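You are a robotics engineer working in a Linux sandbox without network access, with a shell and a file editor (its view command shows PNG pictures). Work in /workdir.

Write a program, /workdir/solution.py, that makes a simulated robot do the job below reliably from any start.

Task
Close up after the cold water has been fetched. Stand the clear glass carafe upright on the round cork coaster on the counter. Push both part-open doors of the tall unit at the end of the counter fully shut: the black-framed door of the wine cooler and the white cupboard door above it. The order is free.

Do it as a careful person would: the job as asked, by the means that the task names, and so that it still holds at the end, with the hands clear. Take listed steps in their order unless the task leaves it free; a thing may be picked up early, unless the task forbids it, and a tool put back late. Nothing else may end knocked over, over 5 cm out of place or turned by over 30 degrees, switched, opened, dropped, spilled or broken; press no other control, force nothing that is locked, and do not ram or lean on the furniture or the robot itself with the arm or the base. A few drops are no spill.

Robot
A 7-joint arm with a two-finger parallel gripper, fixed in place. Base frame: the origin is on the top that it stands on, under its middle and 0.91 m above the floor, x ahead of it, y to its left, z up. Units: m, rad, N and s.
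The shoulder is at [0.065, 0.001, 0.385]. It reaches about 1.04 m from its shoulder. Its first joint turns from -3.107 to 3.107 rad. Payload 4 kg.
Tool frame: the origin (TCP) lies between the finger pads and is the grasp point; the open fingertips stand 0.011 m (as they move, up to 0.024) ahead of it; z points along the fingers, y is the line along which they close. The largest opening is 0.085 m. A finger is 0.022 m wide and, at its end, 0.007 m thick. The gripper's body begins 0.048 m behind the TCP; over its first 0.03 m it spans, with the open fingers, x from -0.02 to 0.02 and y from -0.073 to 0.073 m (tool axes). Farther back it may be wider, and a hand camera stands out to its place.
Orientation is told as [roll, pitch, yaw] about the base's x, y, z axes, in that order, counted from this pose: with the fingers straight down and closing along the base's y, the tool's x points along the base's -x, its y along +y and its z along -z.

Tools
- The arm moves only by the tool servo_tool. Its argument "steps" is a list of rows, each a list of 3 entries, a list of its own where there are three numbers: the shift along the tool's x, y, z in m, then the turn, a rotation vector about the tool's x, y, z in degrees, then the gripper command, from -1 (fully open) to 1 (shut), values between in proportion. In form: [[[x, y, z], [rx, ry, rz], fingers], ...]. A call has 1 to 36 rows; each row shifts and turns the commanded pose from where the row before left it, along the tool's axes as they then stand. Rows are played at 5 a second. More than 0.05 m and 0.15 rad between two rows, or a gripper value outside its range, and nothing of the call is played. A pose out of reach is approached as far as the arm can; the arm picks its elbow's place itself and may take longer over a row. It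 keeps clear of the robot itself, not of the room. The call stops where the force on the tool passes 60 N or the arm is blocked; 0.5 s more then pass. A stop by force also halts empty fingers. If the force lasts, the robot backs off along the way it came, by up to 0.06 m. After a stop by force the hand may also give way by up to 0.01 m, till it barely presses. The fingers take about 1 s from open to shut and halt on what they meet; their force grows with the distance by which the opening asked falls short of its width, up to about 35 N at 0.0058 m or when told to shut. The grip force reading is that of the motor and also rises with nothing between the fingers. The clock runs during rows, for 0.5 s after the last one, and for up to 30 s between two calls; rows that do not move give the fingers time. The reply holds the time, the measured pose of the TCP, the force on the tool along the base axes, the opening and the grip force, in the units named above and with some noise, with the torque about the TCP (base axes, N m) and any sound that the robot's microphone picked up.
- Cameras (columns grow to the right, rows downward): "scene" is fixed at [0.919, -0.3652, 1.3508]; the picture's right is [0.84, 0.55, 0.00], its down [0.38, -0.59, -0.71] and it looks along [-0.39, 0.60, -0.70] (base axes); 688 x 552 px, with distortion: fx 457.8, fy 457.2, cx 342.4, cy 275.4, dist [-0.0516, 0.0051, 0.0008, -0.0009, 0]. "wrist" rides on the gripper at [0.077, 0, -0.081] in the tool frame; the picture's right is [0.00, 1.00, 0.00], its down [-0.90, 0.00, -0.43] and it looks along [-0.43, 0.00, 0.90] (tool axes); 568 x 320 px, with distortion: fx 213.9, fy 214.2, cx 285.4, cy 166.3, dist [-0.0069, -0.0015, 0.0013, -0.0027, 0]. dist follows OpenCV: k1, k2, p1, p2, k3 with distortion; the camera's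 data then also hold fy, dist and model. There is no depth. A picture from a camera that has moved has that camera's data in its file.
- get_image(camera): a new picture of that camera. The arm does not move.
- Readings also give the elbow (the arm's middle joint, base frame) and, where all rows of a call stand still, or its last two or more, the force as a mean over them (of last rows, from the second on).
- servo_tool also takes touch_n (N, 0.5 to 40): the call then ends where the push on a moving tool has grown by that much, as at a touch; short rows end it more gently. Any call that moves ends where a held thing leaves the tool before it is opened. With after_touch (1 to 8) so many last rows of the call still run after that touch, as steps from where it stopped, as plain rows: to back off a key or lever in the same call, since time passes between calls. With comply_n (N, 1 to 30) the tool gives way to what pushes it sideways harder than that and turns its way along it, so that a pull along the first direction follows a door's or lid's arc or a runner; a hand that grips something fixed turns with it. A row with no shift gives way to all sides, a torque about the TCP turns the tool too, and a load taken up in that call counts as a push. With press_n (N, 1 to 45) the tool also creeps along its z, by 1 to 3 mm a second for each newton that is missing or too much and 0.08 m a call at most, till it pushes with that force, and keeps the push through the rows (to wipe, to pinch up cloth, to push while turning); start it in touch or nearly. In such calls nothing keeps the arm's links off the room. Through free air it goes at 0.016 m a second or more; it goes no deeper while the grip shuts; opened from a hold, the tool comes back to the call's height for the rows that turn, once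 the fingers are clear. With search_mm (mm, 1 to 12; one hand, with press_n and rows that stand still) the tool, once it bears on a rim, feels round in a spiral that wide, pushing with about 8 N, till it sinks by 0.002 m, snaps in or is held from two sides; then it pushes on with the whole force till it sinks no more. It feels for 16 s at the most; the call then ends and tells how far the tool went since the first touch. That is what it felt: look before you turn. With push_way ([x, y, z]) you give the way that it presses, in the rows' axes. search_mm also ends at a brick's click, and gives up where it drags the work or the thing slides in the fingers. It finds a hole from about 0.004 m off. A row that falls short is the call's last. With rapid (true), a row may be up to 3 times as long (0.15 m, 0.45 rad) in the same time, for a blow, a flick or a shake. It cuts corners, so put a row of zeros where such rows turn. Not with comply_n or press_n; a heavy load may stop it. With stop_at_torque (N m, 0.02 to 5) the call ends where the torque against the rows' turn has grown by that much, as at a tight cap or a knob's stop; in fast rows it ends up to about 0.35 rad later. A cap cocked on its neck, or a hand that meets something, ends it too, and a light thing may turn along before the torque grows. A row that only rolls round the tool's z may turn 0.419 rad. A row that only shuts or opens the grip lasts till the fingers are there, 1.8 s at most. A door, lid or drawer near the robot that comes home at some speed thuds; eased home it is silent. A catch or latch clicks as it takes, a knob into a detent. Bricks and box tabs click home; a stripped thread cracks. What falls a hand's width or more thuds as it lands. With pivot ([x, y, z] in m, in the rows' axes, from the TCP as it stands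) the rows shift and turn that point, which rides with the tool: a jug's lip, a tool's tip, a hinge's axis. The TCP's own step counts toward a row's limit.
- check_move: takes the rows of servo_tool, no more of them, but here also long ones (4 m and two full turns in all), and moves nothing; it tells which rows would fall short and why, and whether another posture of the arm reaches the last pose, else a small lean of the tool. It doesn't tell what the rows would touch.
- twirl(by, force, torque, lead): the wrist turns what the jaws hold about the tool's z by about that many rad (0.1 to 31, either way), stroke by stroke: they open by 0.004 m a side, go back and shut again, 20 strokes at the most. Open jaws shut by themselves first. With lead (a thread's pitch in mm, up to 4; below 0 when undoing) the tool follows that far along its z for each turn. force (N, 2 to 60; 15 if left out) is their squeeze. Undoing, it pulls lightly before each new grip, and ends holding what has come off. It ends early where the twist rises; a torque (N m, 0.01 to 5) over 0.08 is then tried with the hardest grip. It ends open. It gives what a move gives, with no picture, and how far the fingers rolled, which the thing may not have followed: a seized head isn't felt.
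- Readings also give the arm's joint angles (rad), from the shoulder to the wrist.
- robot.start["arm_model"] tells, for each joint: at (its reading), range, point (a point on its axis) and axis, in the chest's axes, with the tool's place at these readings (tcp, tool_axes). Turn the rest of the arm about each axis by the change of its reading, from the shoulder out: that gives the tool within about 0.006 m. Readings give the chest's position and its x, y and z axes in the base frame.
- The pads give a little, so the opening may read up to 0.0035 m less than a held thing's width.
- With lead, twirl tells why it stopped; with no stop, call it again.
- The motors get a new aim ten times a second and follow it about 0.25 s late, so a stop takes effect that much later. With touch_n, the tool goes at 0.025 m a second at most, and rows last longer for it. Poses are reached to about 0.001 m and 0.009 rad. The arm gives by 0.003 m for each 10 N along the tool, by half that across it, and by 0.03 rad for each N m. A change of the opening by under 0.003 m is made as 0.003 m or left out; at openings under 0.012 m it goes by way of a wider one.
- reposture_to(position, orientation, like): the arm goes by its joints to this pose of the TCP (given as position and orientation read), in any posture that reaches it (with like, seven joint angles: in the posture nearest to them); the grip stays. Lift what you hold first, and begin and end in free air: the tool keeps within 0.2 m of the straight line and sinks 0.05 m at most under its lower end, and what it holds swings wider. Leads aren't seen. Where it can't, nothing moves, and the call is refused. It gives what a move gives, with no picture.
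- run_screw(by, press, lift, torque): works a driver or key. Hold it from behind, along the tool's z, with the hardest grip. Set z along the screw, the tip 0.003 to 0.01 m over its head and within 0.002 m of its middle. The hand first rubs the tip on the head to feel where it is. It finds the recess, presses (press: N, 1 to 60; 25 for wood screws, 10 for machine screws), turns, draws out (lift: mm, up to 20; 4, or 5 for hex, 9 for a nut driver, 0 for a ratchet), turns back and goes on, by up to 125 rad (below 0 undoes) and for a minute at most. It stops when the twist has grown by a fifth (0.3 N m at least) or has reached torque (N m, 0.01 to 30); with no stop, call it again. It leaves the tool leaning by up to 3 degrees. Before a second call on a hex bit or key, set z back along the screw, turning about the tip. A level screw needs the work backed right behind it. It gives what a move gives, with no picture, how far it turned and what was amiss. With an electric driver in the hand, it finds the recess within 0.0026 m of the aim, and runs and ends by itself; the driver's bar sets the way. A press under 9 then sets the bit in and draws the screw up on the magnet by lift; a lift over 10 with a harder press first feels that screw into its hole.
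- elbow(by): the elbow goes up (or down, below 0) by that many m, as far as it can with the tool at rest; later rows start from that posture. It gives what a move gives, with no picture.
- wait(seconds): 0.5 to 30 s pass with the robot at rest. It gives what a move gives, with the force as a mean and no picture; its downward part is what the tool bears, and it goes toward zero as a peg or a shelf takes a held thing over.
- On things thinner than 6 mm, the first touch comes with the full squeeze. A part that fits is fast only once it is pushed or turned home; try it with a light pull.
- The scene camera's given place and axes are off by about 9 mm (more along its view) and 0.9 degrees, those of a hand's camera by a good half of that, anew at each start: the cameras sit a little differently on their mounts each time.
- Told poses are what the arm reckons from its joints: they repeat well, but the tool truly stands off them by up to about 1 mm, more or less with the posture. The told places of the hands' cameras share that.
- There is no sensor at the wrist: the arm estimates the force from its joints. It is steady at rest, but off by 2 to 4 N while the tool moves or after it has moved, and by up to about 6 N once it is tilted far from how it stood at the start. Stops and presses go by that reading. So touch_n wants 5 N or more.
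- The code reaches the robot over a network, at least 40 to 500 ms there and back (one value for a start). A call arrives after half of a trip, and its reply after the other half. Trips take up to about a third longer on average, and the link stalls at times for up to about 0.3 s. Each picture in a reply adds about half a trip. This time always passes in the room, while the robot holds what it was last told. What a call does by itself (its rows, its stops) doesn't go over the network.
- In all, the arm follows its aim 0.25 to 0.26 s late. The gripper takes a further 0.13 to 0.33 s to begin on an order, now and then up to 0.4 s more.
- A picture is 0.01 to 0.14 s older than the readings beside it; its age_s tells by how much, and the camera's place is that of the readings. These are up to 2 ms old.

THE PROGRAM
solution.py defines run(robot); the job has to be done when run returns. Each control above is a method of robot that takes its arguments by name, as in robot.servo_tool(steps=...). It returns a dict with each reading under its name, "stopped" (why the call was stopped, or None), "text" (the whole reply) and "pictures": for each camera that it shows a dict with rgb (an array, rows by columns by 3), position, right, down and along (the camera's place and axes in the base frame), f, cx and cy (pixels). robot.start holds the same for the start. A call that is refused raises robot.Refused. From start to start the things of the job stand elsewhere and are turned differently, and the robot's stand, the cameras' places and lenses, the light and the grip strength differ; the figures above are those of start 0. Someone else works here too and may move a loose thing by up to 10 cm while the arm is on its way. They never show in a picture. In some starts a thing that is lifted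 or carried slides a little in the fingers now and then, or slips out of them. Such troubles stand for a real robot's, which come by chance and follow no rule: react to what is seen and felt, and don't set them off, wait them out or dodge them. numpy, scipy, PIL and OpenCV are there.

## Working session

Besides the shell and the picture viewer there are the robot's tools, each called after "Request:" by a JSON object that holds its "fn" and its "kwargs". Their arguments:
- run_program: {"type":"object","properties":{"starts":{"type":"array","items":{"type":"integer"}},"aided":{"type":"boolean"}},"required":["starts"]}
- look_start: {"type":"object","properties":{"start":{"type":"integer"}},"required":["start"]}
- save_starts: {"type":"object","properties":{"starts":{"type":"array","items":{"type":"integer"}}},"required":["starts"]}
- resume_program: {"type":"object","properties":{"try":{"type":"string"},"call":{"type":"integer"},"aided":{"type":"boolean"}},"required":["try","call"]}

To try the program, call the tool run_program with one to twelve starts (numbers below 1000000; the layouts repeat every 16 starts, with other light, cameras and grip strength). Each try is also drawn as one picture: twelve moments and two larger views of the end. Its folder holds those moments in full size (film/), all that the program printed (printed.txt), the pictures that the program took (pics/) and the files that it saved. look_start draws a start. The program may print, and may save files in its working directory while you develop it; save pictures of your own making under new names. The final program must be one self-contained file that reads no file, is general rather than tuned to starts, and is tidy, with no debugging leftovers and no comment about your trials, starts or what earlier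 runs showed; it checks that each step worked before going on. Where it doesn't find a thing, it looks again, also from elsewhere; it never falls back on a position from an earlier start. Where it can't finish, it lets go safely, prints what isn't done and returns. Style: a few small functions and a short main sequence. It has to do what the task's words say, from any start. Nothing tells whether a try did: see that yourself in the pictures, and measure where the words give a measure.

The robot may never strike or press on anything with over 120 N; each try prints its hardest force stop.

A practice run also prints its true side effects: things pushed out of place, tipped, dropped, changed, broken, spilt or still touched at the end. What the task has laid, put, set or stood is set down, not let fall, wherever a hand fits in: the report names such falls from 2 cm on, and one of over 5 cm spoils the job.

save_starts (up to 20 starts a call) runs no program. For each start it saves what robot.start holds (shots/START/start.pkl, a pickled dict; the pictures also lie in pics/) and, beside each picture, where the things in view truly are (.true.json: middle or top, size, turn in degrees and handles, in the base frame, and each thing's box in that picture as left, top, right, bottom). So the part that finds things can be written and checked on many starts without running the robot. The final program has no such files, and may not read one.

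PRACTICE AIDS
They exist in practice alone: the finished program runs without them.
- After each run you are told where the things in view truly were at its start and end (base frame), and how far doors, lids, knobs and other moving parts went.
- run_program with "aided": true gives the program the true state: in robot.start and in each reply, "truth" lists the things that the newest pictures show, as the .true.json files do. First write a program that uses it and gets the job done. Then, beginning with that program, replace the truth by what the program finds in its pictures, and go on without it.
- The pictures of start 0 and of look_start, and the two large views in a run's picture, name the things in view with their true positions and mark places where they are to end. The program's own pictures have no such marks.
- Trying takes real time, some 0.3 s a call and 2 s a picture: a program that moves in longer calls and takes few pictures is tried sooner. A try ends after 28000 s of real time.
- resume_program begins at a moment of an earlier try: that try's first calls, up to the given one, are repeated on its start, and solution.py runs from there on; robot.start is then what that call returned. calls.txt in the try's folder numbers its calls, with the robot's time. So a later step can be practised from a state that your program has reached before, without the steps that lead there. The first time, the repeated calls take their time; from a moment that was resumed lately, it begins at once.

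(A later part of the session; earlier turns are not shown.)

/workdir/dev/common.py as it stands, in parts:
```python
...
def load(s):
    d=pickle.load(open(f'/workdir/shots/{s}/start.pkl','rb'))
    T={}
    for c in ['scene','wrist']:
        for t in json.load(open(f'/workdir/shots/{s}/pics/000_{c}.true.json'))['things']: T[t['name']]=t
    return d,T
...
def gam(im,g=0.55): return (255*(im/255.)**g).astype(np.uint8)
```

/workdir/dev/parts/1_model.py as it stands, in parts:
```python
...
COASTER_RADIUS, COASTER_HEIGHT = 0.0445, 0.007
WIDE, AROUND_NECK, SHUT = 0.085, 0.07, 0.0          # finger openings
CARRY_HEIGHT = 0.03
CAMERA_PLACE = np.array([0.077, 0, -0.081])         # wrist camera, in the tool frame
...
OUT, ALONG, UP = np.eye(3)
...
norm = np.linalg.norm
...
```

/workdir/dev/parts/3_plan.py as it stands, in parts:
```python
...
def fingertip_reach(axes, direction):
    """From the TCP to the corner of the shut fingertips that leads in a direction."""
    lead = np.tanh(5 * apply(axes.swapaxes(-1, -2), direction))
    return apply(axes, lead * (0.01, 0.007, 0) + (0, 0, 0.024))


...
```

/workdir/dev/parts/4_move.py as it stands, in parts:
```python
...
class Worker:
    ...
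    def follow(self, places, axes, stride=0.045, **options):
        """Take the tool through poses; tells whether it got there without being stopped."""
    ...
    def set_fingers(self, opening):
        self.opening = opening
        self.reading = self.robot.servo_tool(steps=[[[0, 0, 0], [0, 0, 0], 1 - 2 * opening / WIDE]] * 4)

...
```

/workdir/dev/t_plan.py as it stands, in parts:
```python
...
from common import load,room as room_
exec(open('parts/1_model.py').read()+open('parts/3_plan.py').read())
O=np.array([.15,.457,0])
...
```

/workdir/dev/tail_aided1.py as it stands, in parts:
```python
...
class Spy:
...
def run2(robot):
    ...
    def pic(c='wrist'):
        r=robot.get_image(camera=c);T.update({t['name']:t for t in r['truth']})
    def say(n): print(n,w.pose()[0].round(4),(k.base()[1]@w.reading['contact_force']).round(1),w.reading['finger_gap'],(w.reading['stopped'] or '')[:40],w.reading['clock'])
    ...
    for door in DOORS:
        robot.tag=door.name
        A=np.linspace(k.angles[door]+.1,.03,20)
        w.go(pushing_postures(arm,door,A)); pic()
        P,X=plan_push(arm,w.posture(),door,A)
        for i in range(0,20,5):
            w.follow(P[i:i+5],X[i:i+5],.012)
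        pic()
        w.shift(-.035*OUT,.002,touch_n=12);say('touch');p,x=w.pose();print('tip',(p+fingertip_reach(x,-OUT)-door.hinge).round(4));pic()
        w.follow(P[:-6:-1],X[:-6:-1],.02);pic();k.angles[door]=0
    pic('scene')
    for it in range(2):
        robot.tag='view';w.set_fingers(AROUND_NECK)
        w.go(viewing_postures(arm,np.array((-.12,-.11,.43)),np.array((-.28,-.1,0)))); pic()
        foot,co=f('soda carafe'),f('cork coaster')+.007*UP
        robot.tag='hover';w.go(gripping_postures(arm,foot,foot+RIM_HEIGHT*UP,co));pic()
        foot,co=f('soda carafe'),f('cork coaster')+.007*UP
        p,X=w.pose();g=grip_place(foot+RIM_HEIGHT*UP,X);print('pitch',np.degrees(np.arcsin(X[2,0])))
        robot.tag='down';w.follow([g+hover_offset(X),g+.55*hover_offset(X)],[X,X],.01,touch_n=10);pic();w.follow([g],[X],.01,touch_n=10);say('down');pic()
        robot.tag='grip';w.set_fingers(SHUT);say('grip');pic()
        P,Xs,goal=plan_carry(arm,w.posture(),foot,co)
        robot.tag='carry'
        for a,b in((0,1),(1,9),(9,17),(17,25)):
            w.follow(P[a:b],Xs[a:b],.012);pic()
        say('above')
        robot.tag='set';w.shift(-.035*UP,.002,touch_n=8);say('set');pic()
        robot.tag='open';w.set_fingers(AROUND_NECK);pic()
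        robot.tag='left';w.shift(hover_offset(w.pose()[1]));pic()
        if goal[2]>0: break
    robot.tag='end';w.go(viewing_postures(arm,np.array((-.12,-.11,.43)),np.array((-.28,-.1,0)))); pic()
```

```bash
cd /workdir/dev; cat > show.py <<'E'
import pickle,sys,numpy as np,cv2
from common import gam
st,log=pickle.load(open(f'../runs/{sys.argv[1]}/log.pkl','rb'))
tags=sys.argv[2].split(',') if len(sys.argv)>2 else None
ims=[]
for i,(tag,n,k,o) in enumerate(log):
    if tags and tag not in tags: continue
    if 'position' in o: print(i+1,tag,o['clock'],o['position'],o['contact_force'],o['ft_torque'],o['finger_gap'],o['grasp_force'],o['stopped'],[l for l in o['text'].split('\n') if 'sound' in l or 'heard' in l])
    if 'wrist' in o.get('pictures',{}):
        im=np.ascontiguousarray(gam(o['pictures']['wrist']['rgb'],.7)[:,:,::-1]);cv2.putText(im,f'{i+1} {tag}',(5,20),0,.6,(0,255,0),2);ims.append(im)
while len(ims)%3: ims.append(ims[0]*0)
cv2.imwrite('z.png',np.vstack([np.hstack(ims[i:i+3]) for i in range(0,len(ims),3)]))
E
rm -f z.png; python3 show.py 009_start1 hover,down,grip,carry,set,open,left,end
```

```text
61 hover 202.2 [0.2543, -0.1975, 0.2971] [0.7, -1.8, 2.0] [-0.03, 0.03, 0.3] 0.0705 0.0 None []
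62 hover 205.6 [0.3012, -0.156, 0.2727] [0.6, -2.0, 1.6] [0.05, -0.09, 0.14] 0.0705 0.1 None []
63 hover 209.1 [0.3329, -0.1098, 0.2547] [1.2, -1.4, 1.1] [0.02, 0.1, 0.11] 0.0705 0.1 None []
65 down 211.7 [0.3329, -0.11, 0.2205] [1.1, -0.6, 0.7] [-0.1, 0.05, 0.13] 0.0705 0.1 None []
67 down 214.2 [0.3334, -0.1096, 0.1793] [2.5, -1.2, 0.8] [-0.06, 0.3, 0.17] 0.0705 0.1 None []
69 grip 216.5 [0.3334, -0.1095, 0.1797] [2.2, -0.7, 0.7] [-0.12, 0.34, 0.04] 0.0564 44.3 None []
71 carry 219.0 [0.3329, -0.1099, 0.2105] [1.5, -1.2, 2.3] [-0.12, -0.1, -0.09] 0.0249 2.3 stopped in row 3: the held thing left the tool; the commanded pose is now the measured one []
73 carry 221.4 [0.3183, -0.1251, 0.2104] [4.0, -1.6, 4.1] [0.44, 0.02, -0.01] 0.0048 42.6 None []
75 carry 225.1 [0.2383, -0.1633, 0.2101] [1.0, -1.3, 3.5] [0.04, 0.16, 0.03] 0.0 36.2 stopped in row 13: the held thing left the tool; the commanded pose is now the measured one []
77 carry 228.0 [0.164, -0.1903, 0.2101] [0.9, -1.3, 0.6] [0.1, 0.04, 0.12] 0.0 35.6 None []
79 set 232.4 [0.1642, -0.1907, 0.1742] [0.5, -0.3, 1.1] [-0.06, -0.06, -0.01] 0.0 35.7 None []
81 open 235.1 [0.1642, -0.1908, 0.1743] [0.4, -0.2, 1.2] [-0.07, -0.07, -0.02] 0.0699 0.1 None []
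83 left 237.1 [0.1638, -0.1911, 0.2494] [1.7, 0.3, 0.6] [-0.27, 0.06, 0.01] 0.0699 0.1 None []
85 end 241.1 [0.1757, -0.2036, 0.2709] [1.6, -1.1, 0.2] [0.0, 0.15, 0.07] 0.0699 0.1 None []
86 end 244.4 [0.1853, -0.2181, 0.299] [0.3, -2.8, -0.3] [0.21, 0.01, -0.07] 0.0699 0.1 None []
87 end 247.8 [0.194, -0.2298, 0.3233] [2.0, -2.2, 0.9] [0.04, 0.32, 0.17] 0.0699 0.1 None []
```

View /workdir/dev/z.png

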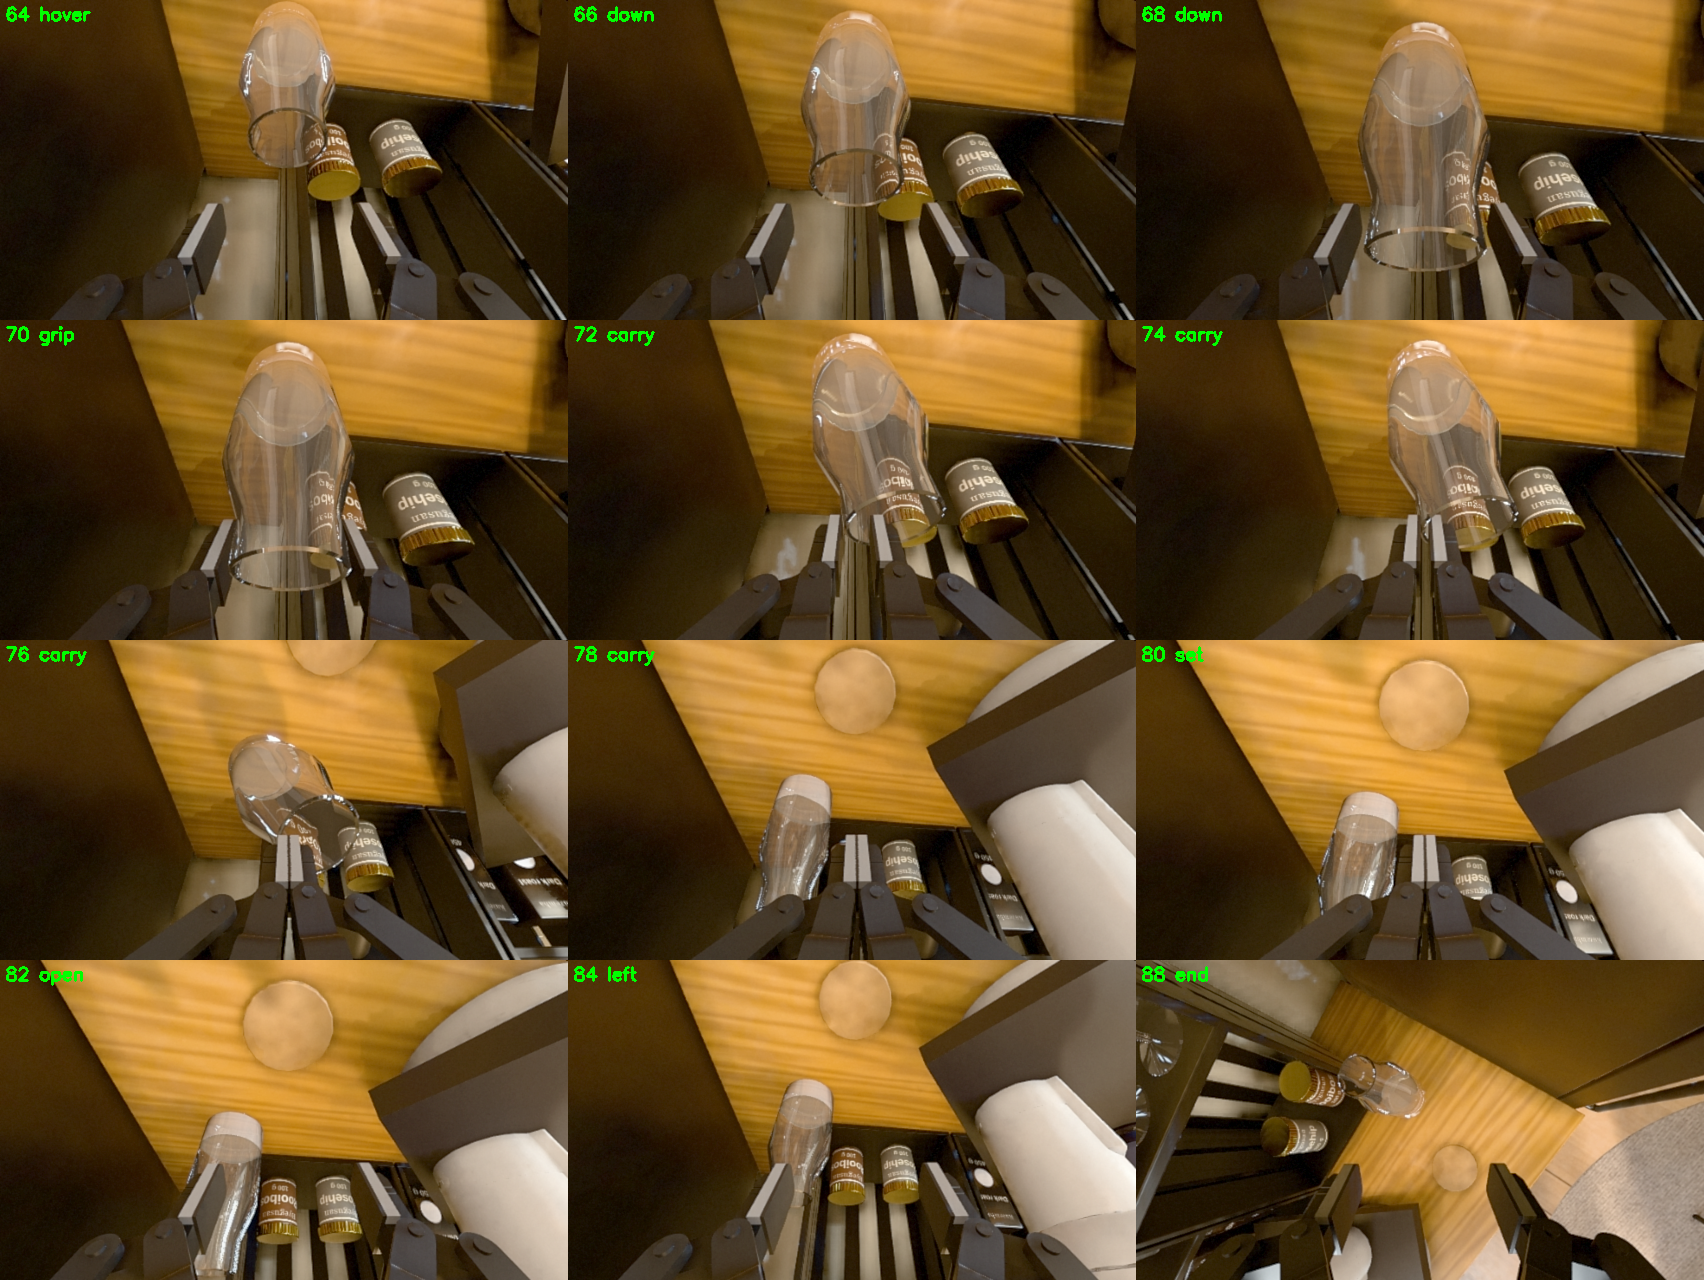

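```bash
cd /workdir/dev
python3 - <<'E'
s=open('parts/1_model.py').read()
s=s.replace("WIDE, AROUND_NECK, SHUT = 0.085, 0.07, 0.0          # finger openings\nCARRY_HEIGHT = 0.03","WIDE, AROUND_NECK, ON_NECK, SHUT = 0.085, 0.07, 0.048, 0.0  # finger openings\nCARRY_HEIGHT = 0.016")
open('parts/1_model.py','w').write(s)
s=open('tail_aided1.py').read()
s=s.replace("w.set_fingers(SHUT);say('grip');pic()","w.set_fingers(ON_NECK);print('grip',w.reading['finger_gap'],w.reading['grasp_force'],w.reading['contact_force'][2]);pic()")
s=s.replace("""        for a,b in((0,1),(1,9),(9,17),(17,25)):
            w.follow(P[a:b],Xs[a:b],.012);pic()
        say('above')
""","""        d=np.r_[0,1+np.cumsum(norm(np.diff(P,axis=0),axis=1))//.03];o=[]
        for v in np.unique(d):
            ok=w.follow(P[d==v],Xs[d==v],.008);pic();o.append('%d/%.0f'%(round(1000*T['soda carafe']['centre'][2])-93,w.reading['contact_force'][2]))
            if not ok or T['soda carafe']['centre'][2]<.101: print(w.reading['stopped']);goal=goal*0;break
        print(*o)
""").replace("say('touch');","").replace("print('tip',(p+fingertip_reach(x,-OUT)-door.hinge).round(4))","print('tip',(p+fingertip_reach(x,-OUT)-door.hinge).round(4)[0],end=' ')").replace("say('down');","").replace("say('set');","").replace("print('pitch',np.degrees(np.arcsin(X[2,0])))","print('pitch %.0f'%np.degrees(np.arcsin(X[2,0])),end=' ')").replace("for it in range(2)","for it in range(4)").replace("-.035*UP,.002","-.02*UP,.002")
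open('tail_aided1.py','w').write(s)
E
cat parts/1_model.py parts/3_plan.py parts/4_move.py tail_aided1.py > ../solution.py; python3 -c "exec(open('../solution.py').read())"
```

```text
(no output)
```

Request:
{"fn": "run_program", "kwargs": {"starts": [1,4,5,6,7,8,9,10,11,12], "aided": true}}

```text
start 1: the program ran to its end; ended at 93 s after 26 calls; force stops 0; side effects: none; picture: runs/010_start1/film.png
truly, at the start (base frame, m): soda carafe middle [0.333, -0.11, 0.093], turned 17.0 degrees; cork coaster middle [0.163, -0.191, 0.004], turned -18.0 degrees; high cupboard door middle [0.382, -0.731, 1.025], turned to 25.0 degrees (shut 0.0, open 100.0); wine cooler door middle [0.358, -0.775, -0.079], turned to 35.0 degrees (shut 0.0, open 105.0); red wine bottle middle [0.446, -0.345, 0.412], turned -41.0 degrees; red wine bottle middle [0.515, -0.28, 0.412], turned -51.0 degrees; wine glass middle [0.361, 0.014, 0.392], turned -45.0 degrees; wine glass middle [0.301, 0.074, 0.392], turned -45.0 degrees; white wine bottle middle [0.516, -0.414, 0.412], turned -35.0 degrees; wine glass middle [0.361, 0.014, 0.682], turned -45.0 degrees; white wine bottle middle [0.58, -0.346, 0.412], turned -39.0 degrees; wine glass middle [0.428, 0.081, 0.392], turned -45.0 degrees; wine glass middle [0.301, 0.074, 0.682], turned -45.0 degrees; wine glass middle [0.24, 0.134, 0.392], turned -45.0 degrees; wine glass middle [0.368, 0.141, 0.392], turned -45.0 degrees; white wine bottle middle [0.65, -0.28, 0.412], turned -43.0 degrees
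truly, at the end (base frame, m): soda carafe middle [0.333, -0.11, 0.093], turned 17.0 degrees; high cupboard door middle [0.382, -0.731, 1.025], turned to 25.0 degrees (shut 0.0, open 100.0); wine cooler door middle [0.358, -0.775, -0.079], turned to 35.0 degrees (shut 0.0, open 105.0)
truly, parts that move: high cupboard door turns from 0 (shut) to 100 (open) degrees: 25 at the start, 25 to 25 on the way, 25 at the end; wine cooler door turns from 0 (shut) to 105 (open) degrees: 35 at the start, 35 to 35 on the way, 35 at the end
TROUBLE wine cooler door the arm does not keep to its route clock: 93.1
position: [0.0545, -0.7966, 0.5008]
orientation: [-1.583, 0.249, 1.122]
contact_force: [4.7, -6.1, 0.5]
mean force: [3.69, -5.4, 0.36]
ft_torque: [0.0, 0.32, 0.58]
finger_gap: 0.0
grasp_force: 36.7
joint angles: [-2.051, 1.443, -1.667, 0.213, 0.082, 1.391, 0.103]
elbow: [-0.143, -0.364, 0.4449]
joints allow a turn about the tool's z of: [3.142, -2.967]
chest position: [-0.0001, -0.0001, 0.3848]
chest axes: [[1.0, 0.0, 0.0], [0.0, 1.0, 0.0], [0.0, 0.0, 1.0]]

start 4: the program ran to its end; ended at 242 s after 100 calls; force stops 0; side effects: none; picture: runs/010_start4/film.png
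truly, at the start (base frame, m): soda carafe middle [0.344, -0.228, 0.093], turned -9.0 degrees; cork coaster middle [0.147, -0.243, 0.004], turned 115.0 degrees; high cupboard door middle [0.382, -0.731, 1.025], turned to 25.0 degrees (shut 0.0, open 100.0); wine cooler door middle [0.358, -0.775, -0.079], turned to 35.0 degrees (shut 0.0, open 105.0); wine glass middle [0.361, 0.014, 0.392], turned -45.0 degrees; wine glass middle [0.301, 0.074, 0.392], turned -45.0 degrees; wine glass middle [0.361, 0.014, 0.682], turned -45.0 degrees; wine glass middle [0.428, 0.081, 0.392], turned -45.0 degrees; wine glass middle [0.301, 0.074, 0.682], turned -45.0 degrees; wine glass middle [0.24, 0.134, 0.392], turned -45.0 degrees; wine glass middle [0.368, 0.141, 0.392], turned -45.0 degrees; wine glass middle [0.428, 0.081, 0.682], turned -45.0 degrees; wine glass middle [0.24, 0.134, 0.682], turned -45.0 degrees; wine glass middle [0.368, 0.141, 0.682], turned -45.0 degrees; wine glass middle [0.308, 0.202, 0.392], turned -45.0 degrees; wine glass middle [0.423, -0.468, 0.826], turned -44.0 degrees
truly, at the end (base frame, m): soda carafe middle [0.15, -0.244, 0.1], turned 23.0 degrees; cork coaster middle [0.147, -0.243, 0.004], turned 115.0 degrees; high cupboard door middle [0.454, -0.625, 1.025], turned to -0.0 degrees (shut 0.0, open 100.0); wine cooler door middle [0.446, -0.623, -0.079], turned to -0.0 degrees (shut 0.0, open 105.0); wine glass middle [0.361, 0.014, 0.392], turned -45.0 degrees; wine glass middle [0.301, 0.074, 0.392], turned -45.0 degrees; wine glass middle [0.24, 0.134, 0.392], turned -45.0 degrees; wine glass middle [0.428, 0.081, 0.392], turned -45.0 degrees; wine glass middle [0.368, 0.141, 0.392], turned -45.0 degrees; caddy lid middle [0.385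, 0.103, 0.109], turned -45.0 degrees
truly, parts that move: high cupboard door turns from 0 (shut) to 100 (open) degrees: 25 at the start, -0 to 25 on the way, -0 at the end; wine cooler door turns from 0 (shut) to 105 (open) degrees: 35 at the start, -0 to 35 on the way, -0 at the end
tip 0.0009 tip 0.0006 pitch -16 grip 0.0543 34.0 2.9
16/-7 15/-5 17/-6 16/-7 16/-6 17/-6 15/-6 16/-7

start 5: the program ran to its end; ended at 449 s after 142 calls; force stops 0; side effects: none; picture: runs/010_start5/film.png
truly, at the start (base frame, m): soda carafe middle [-0.176, 0.41, 0.093], turned -117.0 degrees; cork coaster middle [0.024, 0.26, 0.004], turned -65.0 degrees; high cupboard door middle [0.247, 0.787, 1.025], turned to 25.0 degrees (shut 0.0, open 100.0); wine cooler door middle [0.295, 0.801, -0.079], turned to 35.0 degrees (shut 0.0, open 105.0)
truly, at the end (base frame, m): soda carafe middle [0.024, 0.261, 0.1], turned -50.0 degrees; cork coaster middle [0.024, 0.26, 0.004], turned -65.0 degrees; high cupboard door middle [0.121, 0.763, 1.025], turned to -0.0 degrees (shut 0.0, open 100.0); wine cooler door middle [0.126, 0.756, -0.079], turned to -0.0 degrees (shut 0.0, open 105.0)
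truly, parts that move: high cupboard door turns from 0 (shut) to 100 (open) degrees: 25 at the start, -0 to 25 on the way, -0 at the end; wine cooler door turns from 0 (shut) to 105 (open) degrees: 35 at the start, -0 to 35 on the way, -0 at the end
tip -0.0001 tip -0.0007 pitch -22 grip 0.0547 35.0 -1.9
16/-8 15/-9 16/-6 15/-8 16/-6 17/-7 16/-6 16/-8 16/-6 17/-8
TROUBLE end the arm does not keep to its route clock: 448.7
position: [0.239, 0.3543, 0.373]
orientation: [-0.176, 0.527, -2.44]
contact_force: [-2.4, 1.1, -1.3]
ft_torque: [-0.02, -0.14, -0.23]
finger_gap: 0.07
grasp_force: 0.1
joint angles: [-2.939, -1.15, 0.85, 2.231, -1.791, -1.805, 1.335]
elbow: [0.433, 0.084, 0.5609]
joints allow a turn about the tool's z of: [4.363, -1.745]
chest position: [-0.0, -0.0001, 0.3848]
chest axes: [[1.0, 0.0, 0.0], [0.0, 1.0, 0.0], [0.0, 0.0, 1.0]]

start 6: the program ran to its end; ended at 84 s after 23 calls; force stops 0; side effects: none; picture: runs/010_start6/film.png
truly, at the start (base frame, m): soda carafe middle [0.456, -0.083, 0.093], turned -46.0 degrees; cork coaster middle [0.209, -0.262, 0.004], turned 137.0 degrees; high cupboard door middle [0.382, -0.731, 1.025], turned to 25.0 degrees (shut 0.0, open 100.0); wine cooler door middle [0.358, -0.775, -0.079], turned to 35.0 degrees (shut 0.0, open 105.0); red wine bottle middle [0.446, -0.345, 0.412], turned -41.0 degrees; wine glass middle [0.361, 0.014, 0.392], turned -45.0 degrees; wine glass middle [0.301, 0.074, 0.392], turned -45.0 degrees; wine glass middle [0.361, 0.014, 0.682], turned -45.0 degrees; wine glass middle [0.428, 0.081, 0.392], turned -45.0 degrees; white wine bottle middle [0.516, -0.414, 0.412], turned -35.0 degrees; white wine bottle middle [0.58, -0.346, 0.412], turned -39.0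 degrees; wine glass middle [0.301, 0.074, 0.682], turned -45.0 degrees; wine glass middle [0.24, 0.134, 0.392], turned -45.0 degrees; wine glass middle [0.368, 0.141, 0.392], turned -45.0 degrees; wine glass middle [0.428, 0.081, 0.682], turned -45.0 degrees; wine glass middle [0.424, -0.342, 0.826], turned -55.0 degrees
truly, at the end (base frame, m): soda carafe middle [0.456, -0.083, 0.093], turned -46.0 degrees; cork coaster middle [0.209, -0.262, 0.004], turned 137.0 degrees; high cupboard door middle [0.382, -0.731, 1.025], turned to 25.0 degrees (shut 0.0, open 100.0); wine cooler door middle [0.358, -0.775, -0.079], turned to 35.0 degrees (shut 0.0, open 105.0)
truly, parts that move: high cupboard door turns from 0 (shut) to 100 (open) degrees: 25 at the start, 25 to 25 on the way, 25 at the end; wine cooler door turns from 0 (shut) to 105 (open) degrees: 35 at the start, 35 to 35 on the way, 35 at the end
TROUBLE wine cooler door the arm does not keep to its route clock: 83.6
position: [0.0424, -0.8653, 0.4608]
orientation: [-1.47, 0.482, 0.907]
contact_force: [1.8, -2.7, 0.7]
ft_torque: [-0.07, 0.07, 0.1]
finger_gap: 0.0
grasp_force: 22.2
joint angles: [-2.094, 1.447, -1.604, 0.414, 0.173, 0.988, 0.272]
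elbow: [-0.1591, -0.355, 0.443]
joints allow a turn about the tool's z of: [3.491, -2.793]
chest position: [-0.0, 0.0001, 0.3848]
chest axes: [[1.0, 0.0, 0.0], [0.0, 1.0, 0.0], [0.0, 0.0, 1.0]]

start 7: the program ran to its end; ended at 270 s after 101 calls; force stops 0; side effects: none; picture: runs/010_start7/film.png
truly, at the start (base frame, m): soda carafe middle [0.043, 0.453, 0.093], turned -58.0 degrees; cork coaster middle [0.149, 0.301, 0.004], turned 32.0 degrees; high cupboard door middle [0.695, 0.346, 1.025], turned to 25.0 degrees (shut 0.0, open 100.0); wine cooler door middle [0.74, 0.322, -0.079], turned to 35.0 degrees (shut 0.0, open 105.0)
truly, at the end (base frame, m): soda carafe middle [0.15, 0.302, 0.1], turned -63.0 degrees; cork coaster middle [0.149, 0.301, 0.004], turned 32.0 degrees; high cupboard door middle [0.59, 0.418, 1.025], turned to -0.0 degrees (shut 0.0, open 100.0); wine cooler door middle [0.588, 0.41, -0.079], turned to -0.0 degrees (shut 0.0, open 105.0); wine glass middle [-0.049, 0.325, 0.392], turned 45.0 degrees; wine glass middle [-0.11, 0.265, 0.392], turned 45.0 degrees; caddy lid middle [-0.079, 0.345, 0.109], turned 45.0 degrees; wine glass middle [-0.17, 0.205, 0.392], turned 45.0 degrees; wine glass middle [-0.117, 0.392, 0.392], turned 45.0 degrees; caddy lid middle [-0.143, 0.253, 0.109], turned 45.0 degrees; rooibos caddy middle [-0.079, 0.345, 0.063], turned 45.0 degrees
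truly, parts that move: high cupboard door turns from 0 (shut) to 100 (open) degrees: 25 at the start, -0 to 25 on the way, -0 at the end; wine cooler door turns from 0 (shut) to 105 (open) degrees: 35 at the start, -0 to 35 on the way, -0 at the end
tip 0.0001 tip -0.0005 pitch -2 grip 0.0552 35.5 1.8
17/-4 16/-4 16/-5 16/-5 16/-4 16/-6 16/-6 16/-4

start 8: the program ran to its end; ended at 350 s after 145 calls; force stops 0; side effects: none; picture: runs/010_start8/film.png
truly, at the start (base frame, m): soda carafe middle [0.069, 0.268, 0.093], turned -45.0 degrees; cork coaster middle [0.323, 0.166, 0.004], turned -49.0 degrees; high cupboard door middle [0.731, 0.382, 1.025], turned to 25.0 degrees (shut 0.0, open 100.0); wine cooler door middle [0.775, 0.358, -0.079], turned to 35.0 degrees (shut 0.0, open 105.0)
truly, at the end (base frame, m): soda carafe middle [0.322, 0.165, 0.1], turned -41.0 degrees; cork coaster middle [0.323, 0.166, 0.004], turned -49.0 degrees; high cupboard door middle [0.625, 0.454, 1.025], turned to -0.0 degrees (shut 0.0, open 100.0); wine cooler door middle [0.623, 0.446, -0.079], turned to -0.0 degrees (shut 0.0, open 105.0); wine glass middle [-0.074, 0.301, 0.392], turned 45.0 degrees; wine glass middle [-0.134, 0.24, 0.392], turned 45.0 degrees; wine glass middle [-0.141, 0.368, 0.392], turned 45.0 degrees; wine glass middle [-0.202, 0.308, 0.392], turned 45.0 degrees; wine glass middle [-0.014, 0.361, 0.682], turned 45.0 degrees; caddy lid middle [-0.11, 0.392, 0.109], turned 45.0 degrees; latte glass middle [-0.212, 0.156, 0.512], turned 45.0 degrees; wine glass middle [-0.074, 0.301, 0.682], turned 45.0 degrees
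truly, parts that move: high cupboard door turns from 0 (shut) to 100 (open) degrees: 25 at the start, -0 to 25 on the way, -0 at the end; wine cooler door turns from 0 (shut) to 105 (open) degrees: 35 at the start, -0 to 35 on the way, -0 at the end; kettle lid turns from 0 (shut) to 82 (open) degrees: -0 at the start, -0 to -0 on the way, -0 at the end; kettle switch turns from 0 (shut) to 14 (open) degrees: 0 at the start, 0 to 0 on the way, 0 at the end
tip 0.0 tip -0.0011 pitch -11 grip 0.056 35.0 0.0
16/-6 16/-4 16/-5 13/-5 13/-5
pitch -15 grip 0.0543 35.5 2.4
None
0/4
pitch -14 grip 0.056 35.6 1.5
15/-5 15/-4 16/-4 16/-4 16/-4 16/-4 16/-5 17/-4 15/-4

start 9: the program ran to its end; ended at 214 s after 86 calls; force stops 0; side effects: none; picture: runs/010_start9/film.png
truly, at the start (base frame, m): soda carafe middle [0.197, 0.183, 0.093], turned 149.0 degrees; cork coaster middle [0.238, 0.076, 0.004], turned 40.0 degrees; high cupboard door middle [0.731, 0.382, 1.025], turned to 25.0 degrees (shut 0.0, open 100.0); wine cooler door middle [0.775, 0.358, -0.079], turned to 35.0 degrees (shut 0.0, open 105.0)
truly, at the end (base frame, m): soda carafe middle [0.239, 0.077, 0.1], turned 147.0 degrees; cork coaster middle [0.238, 0.076, 0.004], turned 40.0 degrees; high cupboard door middle [0.625, 0.454, 1.025], turned to -0.0 degrees (shut 0.0, open 100.0); wine cooler door middle [0.623, 0.446, -0.079], turned to -0.0 degrees (shut 0.0, open 105.0); wine glass middle [-0.014, 0.361, 0.392], turned 45.0 degrees; wine glass middle [-0.074, 0.301, 0.392], turned 45.0 degrees; wine glass middle [-0.134, 0.24, 0.392], turned 45.0 degrees; wine glass middle [-0.081, 0.428, 0.392], turned 45.0 degrees; wine glass middle [-0.141, 0.368, 0.392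], turned 45.0 degrees
truly, parts that move: high cupboard door turns from 0 (shut) to 100 (open) degrees: 25 at the start, -0 to 25 on the way, -0 at the end; wine cooler door turns from 0 (shut) to 105 (open) degrees: 35 at the start, -0 to 35 on the way, -0 at the end
tip -0.0004 tip -0.0002 pitch 50 grip 0.0551 21.6 1.3
16/-5 16/-5 16/-3 16/-5 17/-4

start 10: the program ran to its end; ended at 228 s after 92 calls; force stops 0; side effects: none; picture: runs/010_start10/film.png
truly, at the start (base frame, m): soda carafe middle [0.243, -0.11, 0.093], turned -39.0 degrees; cork coaster middle [0.117, -0.228, 0.004], turned 178.0 degrees; high cupboard door middle [0.382, -0.731, 1.025], turned to 25.0 degrees (shut 0.0, open 100.0); wine cooler door middle [0.358, -0.775, -0.079], turned to 35.0 degrees (shut 0.0, open 105.0); red wine bottle middle [0.446, -0.345, 0.412], turned -41.0 degrees; red wine bottle middle [0.515, -0.28, 0.412], turned -51.0 degrees; wine glass middle [0.361, 0.014, 0.392], turned -45.0 degrees; wine glass middle [0.301, 0.074, 0.392], turned -45.0 degrees; white wine bottle middle [0.516, -0.414, 0.412], turned -35.0 degrees; red wine bottle middle [0.581, -0.211, 0.412], turned -47.0 degrees; wine glass middle [0.361, 0.014, 0.682], turned -45.0 degrees; white wine bottle middle [0.58, -0.346, 0.412], turned -39.0 degrees; wine glass middle [0.428, 0.081, 0.392], turned -45.0 degrees; wine glass middle [0.301, 0.074, 0.682], turned -45.0 degrees; wine glass middle [0.24, 0.134, 0.392], turned -45.0 degrees; wine glass middle [0.368, 0.141, 0.392], turned -45.0 degrees
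truly, at the end (base frame, m): soda carafe middle [0.117, -0.228, 0.1], turned -39.0 degrees; cork coaster middle [0.117, -0.228, 0.004], turned 178.0 degrees; high cupboard door middle [0.454, -0.625, 1.025], turned to 0.0 degrees (shut 0.0, open 100.0); wine cooler door middle [0.446, -0.623, -0.079], turned to -0.0 degrees (shut 0.0, open 105.0); wine glass middle [0.361, 0.014, 0.392], turned -45.0 degrees; wine glass middle [0.301, 0.074, 0.392], turned -45.0 degrees; caddy lid middle [0.332, 0.049, 0.109], turned -45.0 degrees; wine glass middle [0.24, 0.134, 0.392], turned -45.0 degrees; wine glass middle [0.428, 0.081, 0.392], turned -45.0 degrees; caddy lid middle [0.24, 0.113, 0.109], turned -45.0 degrees; rooibos caddy middle [0.332, 0.049, 0.063], turned -45.0 degrees; wine glass middle [0.368, 0.141, 0.392], turned -45.0 degrees
truly, parts that move: high cupboard door turns from 0 (shut) to 100 (open) degrees: 25 at the start, -0 to 25 on the way, 0 at the end; wine cooler door turns from 0 (shut) to 105 (open) degrees: 35 at the start, -0 to 35 on the way, -0 at the end
tip 0.0003 tip 0.0005 pitch 49 grip 0.0555 35.4 3.3
16/-4 16/-4 17/-4 16/-4 16/-3 16/-3 16/-4

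start 11: the program ran to its end; ended at 267 s after 99 calls; force stops 0; side effects: none; picture: runs/010_start11/film.png
truly, at the start (base frame, m): soda carafe middle [-0.118, 0.282, 0.093], turned 55.0 degrees; cork coaster middle [0.077, 0.283, 0.004], turned -101.0 degrees; high cupboard door middle [0.247, 0.787, 1.025], turned to 25.0 degrees (shut 0.0, open 100.0); wine cooler door middle [0.295, 0.801, -0.079], turned to 35.0 degrees (shut 0.0, open 105.0)
truly, at the end (base frame, m): soda carafe middle [0.077, 0.284, 0.1], turned 52.0 degrees; cork coaster middle [0.077, 0.283, 0.004], turned -101.0 degrees; high cupboard door middle [0.121, 0.763, 1.025], turned to -0.0 degrees (shut 0.0, open 100.0); wine cooler door middle [0.126, 0.756, -0.079], turned to -0.0 degrees (shut 0.0, open 105.0); wine glass middle [-0.265, 0.245, 0.392], turned 90.0 degrees; wine glass middle [-0.265, 0.16, 0.392], turned 90.0 degrees; caddy lid middle [-0.256, 0.2, 0.109], turned 90.0 degrees; wine glass middle [-0.265, 0.075, 0.392], turned 90.0 degrees; wine glass middle [-0.36, 0.245, 0.392], turned 90.0 degrees; caddy lid middle [-0.236, 0.09, 0.109], turned 90.0 degrees; rooibos caddy middle [-0.256, 0.2, 0.063], turned 90.0 degrees; wine glass middle [-0.36, 0.16, 0.392], turned 90.0 degrees; rosehip caddy middle [-0.236, 0.09, 0.063], turned 90.0 degrees
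truly, parts that move: high cupboard door turns from 0 (shut) to 100 (open) degrees: 25 at the start, -0 to 25 on the way, -0 at the end; wine cooler door turns from 0 (shut) to 105 (open) degrees: 35 at the start, -0 to 35 on the way, -0 at the end; kettle lid turns from 0 (shut) to 82 (open) degrees: -0 at the start, -0 to -0 on the way, -0 at the end; kettle switch turns from 0 (shut) to 14 (open) degrees: 0 at the start, 0 to 0 on the way, 0 at the end; capsule lid turns from 0 (shut) to 100 (open) degrees: -0 at the start, -0 to -0 on the way, -0 at the end; top capsule drawer slides from 0 (shut) to 120 (open) mm: 0 at the start, 0 to 0 on the way, 0 at the end
tip 0.0002 tip -0.0002 pitch 37 grip 0.056 33.0 1.3
15/-6 15/-6 16/-5 15/-6 15/-5 15/-5 17/-4 15/-6

start 12: the program ran to its end; ended at 349 s after 91 calls; force stops 0; side effects: none; picture: runs/010_start12/film.png
truly, at the start (base frame, m): soda carafe middle [-0.14, 0.257, 0.093], turned -13.0 degrees; cork coaster middle [0.102, 0.209, 0.004], turned -141.0 degrees; high cupboard door middle [0.247, 0.737, 1.025], turned to 25.0 degrees (shut 0.0, open 100.0); wine cooler door middle [0.295, 0.751, -0.079], turned to 35.0 degrees (shut 0.0, open 105.0)
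truly, at the end (base frame, m): soda carafe middle [-0.14, 0.257, 0.093], turned -13.0 degrees; cork coaster middle [0.102, 0.209, 0.004], turned -141.0 degrees; high cupboard door middle [0.121, 0.713, 1.025], turned to -0.0 degrees (shut 0.0, open 100.0); wine cooler door middle [0.126, 0.706, -0.079], turned to -0.0 degrees (shut 0.0, open 105.0); latte glass middle [-0.26, -0.17, 0.512], turned 90.0 degrees; white enamel jug middle [-0.32, -0.142, 0.81], turned -90.0 degrees; caddy lid middle [-0.378, -0.6, 0.561], turned 90.0 degrees; latte glass middle [-0.26, -0.09, 0.512], turned 90.0 degrees; latte glass middle [-0.35, -0.17, 0.512], turned 90.0 degrees
truly, parts that move: high cupboard door turns from 0 (shut) to 100 (open) degrees: 25 at the start, -0 to 25 on the way, -0 at the end; wine cooler door turns from 0 (shut) to 105 (open) degrees: 35 at the start, -0 to 35 on the way, -0 at the end; kettle lid turns from 0 (shut) to 82 (open) degrees: -0 at the start, -0 to -0 on the way, -0 at the end; kettle switch turns from 0 (shut) to 14 (open) degrees: 0 at the start, 0 to 0 on the way, 0 at the end
tip 0.0007 tip 0.0007 TROUBLE view the arm does not keep to its route clock: 348.4
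position: [-0.025, -0.3924, 0.7087]
orientation: [0.623, -0.415, 2.804]
contact_force: [0.1, -0.1, -0.2]
ft_torque: [-0.13, -0.32, -0.27]
finger_gap: 0.0705
grasp_force: 0.0
joint angles: [-2.487, -0.054, -1.059, 1.155, 0.552, 1.567, 1.344]
elbow: [0.0771, 0.0241, 0.805]
joints allow a turn about the tool's z of: [4.712, -1.745]
chest position: [0.0, -0.0, 0.3848]
chest axes: [[1.0, 0.0, 0.0], [0.0, 1.0, 0.0], [0.0, 0.0, 1.0]]
```

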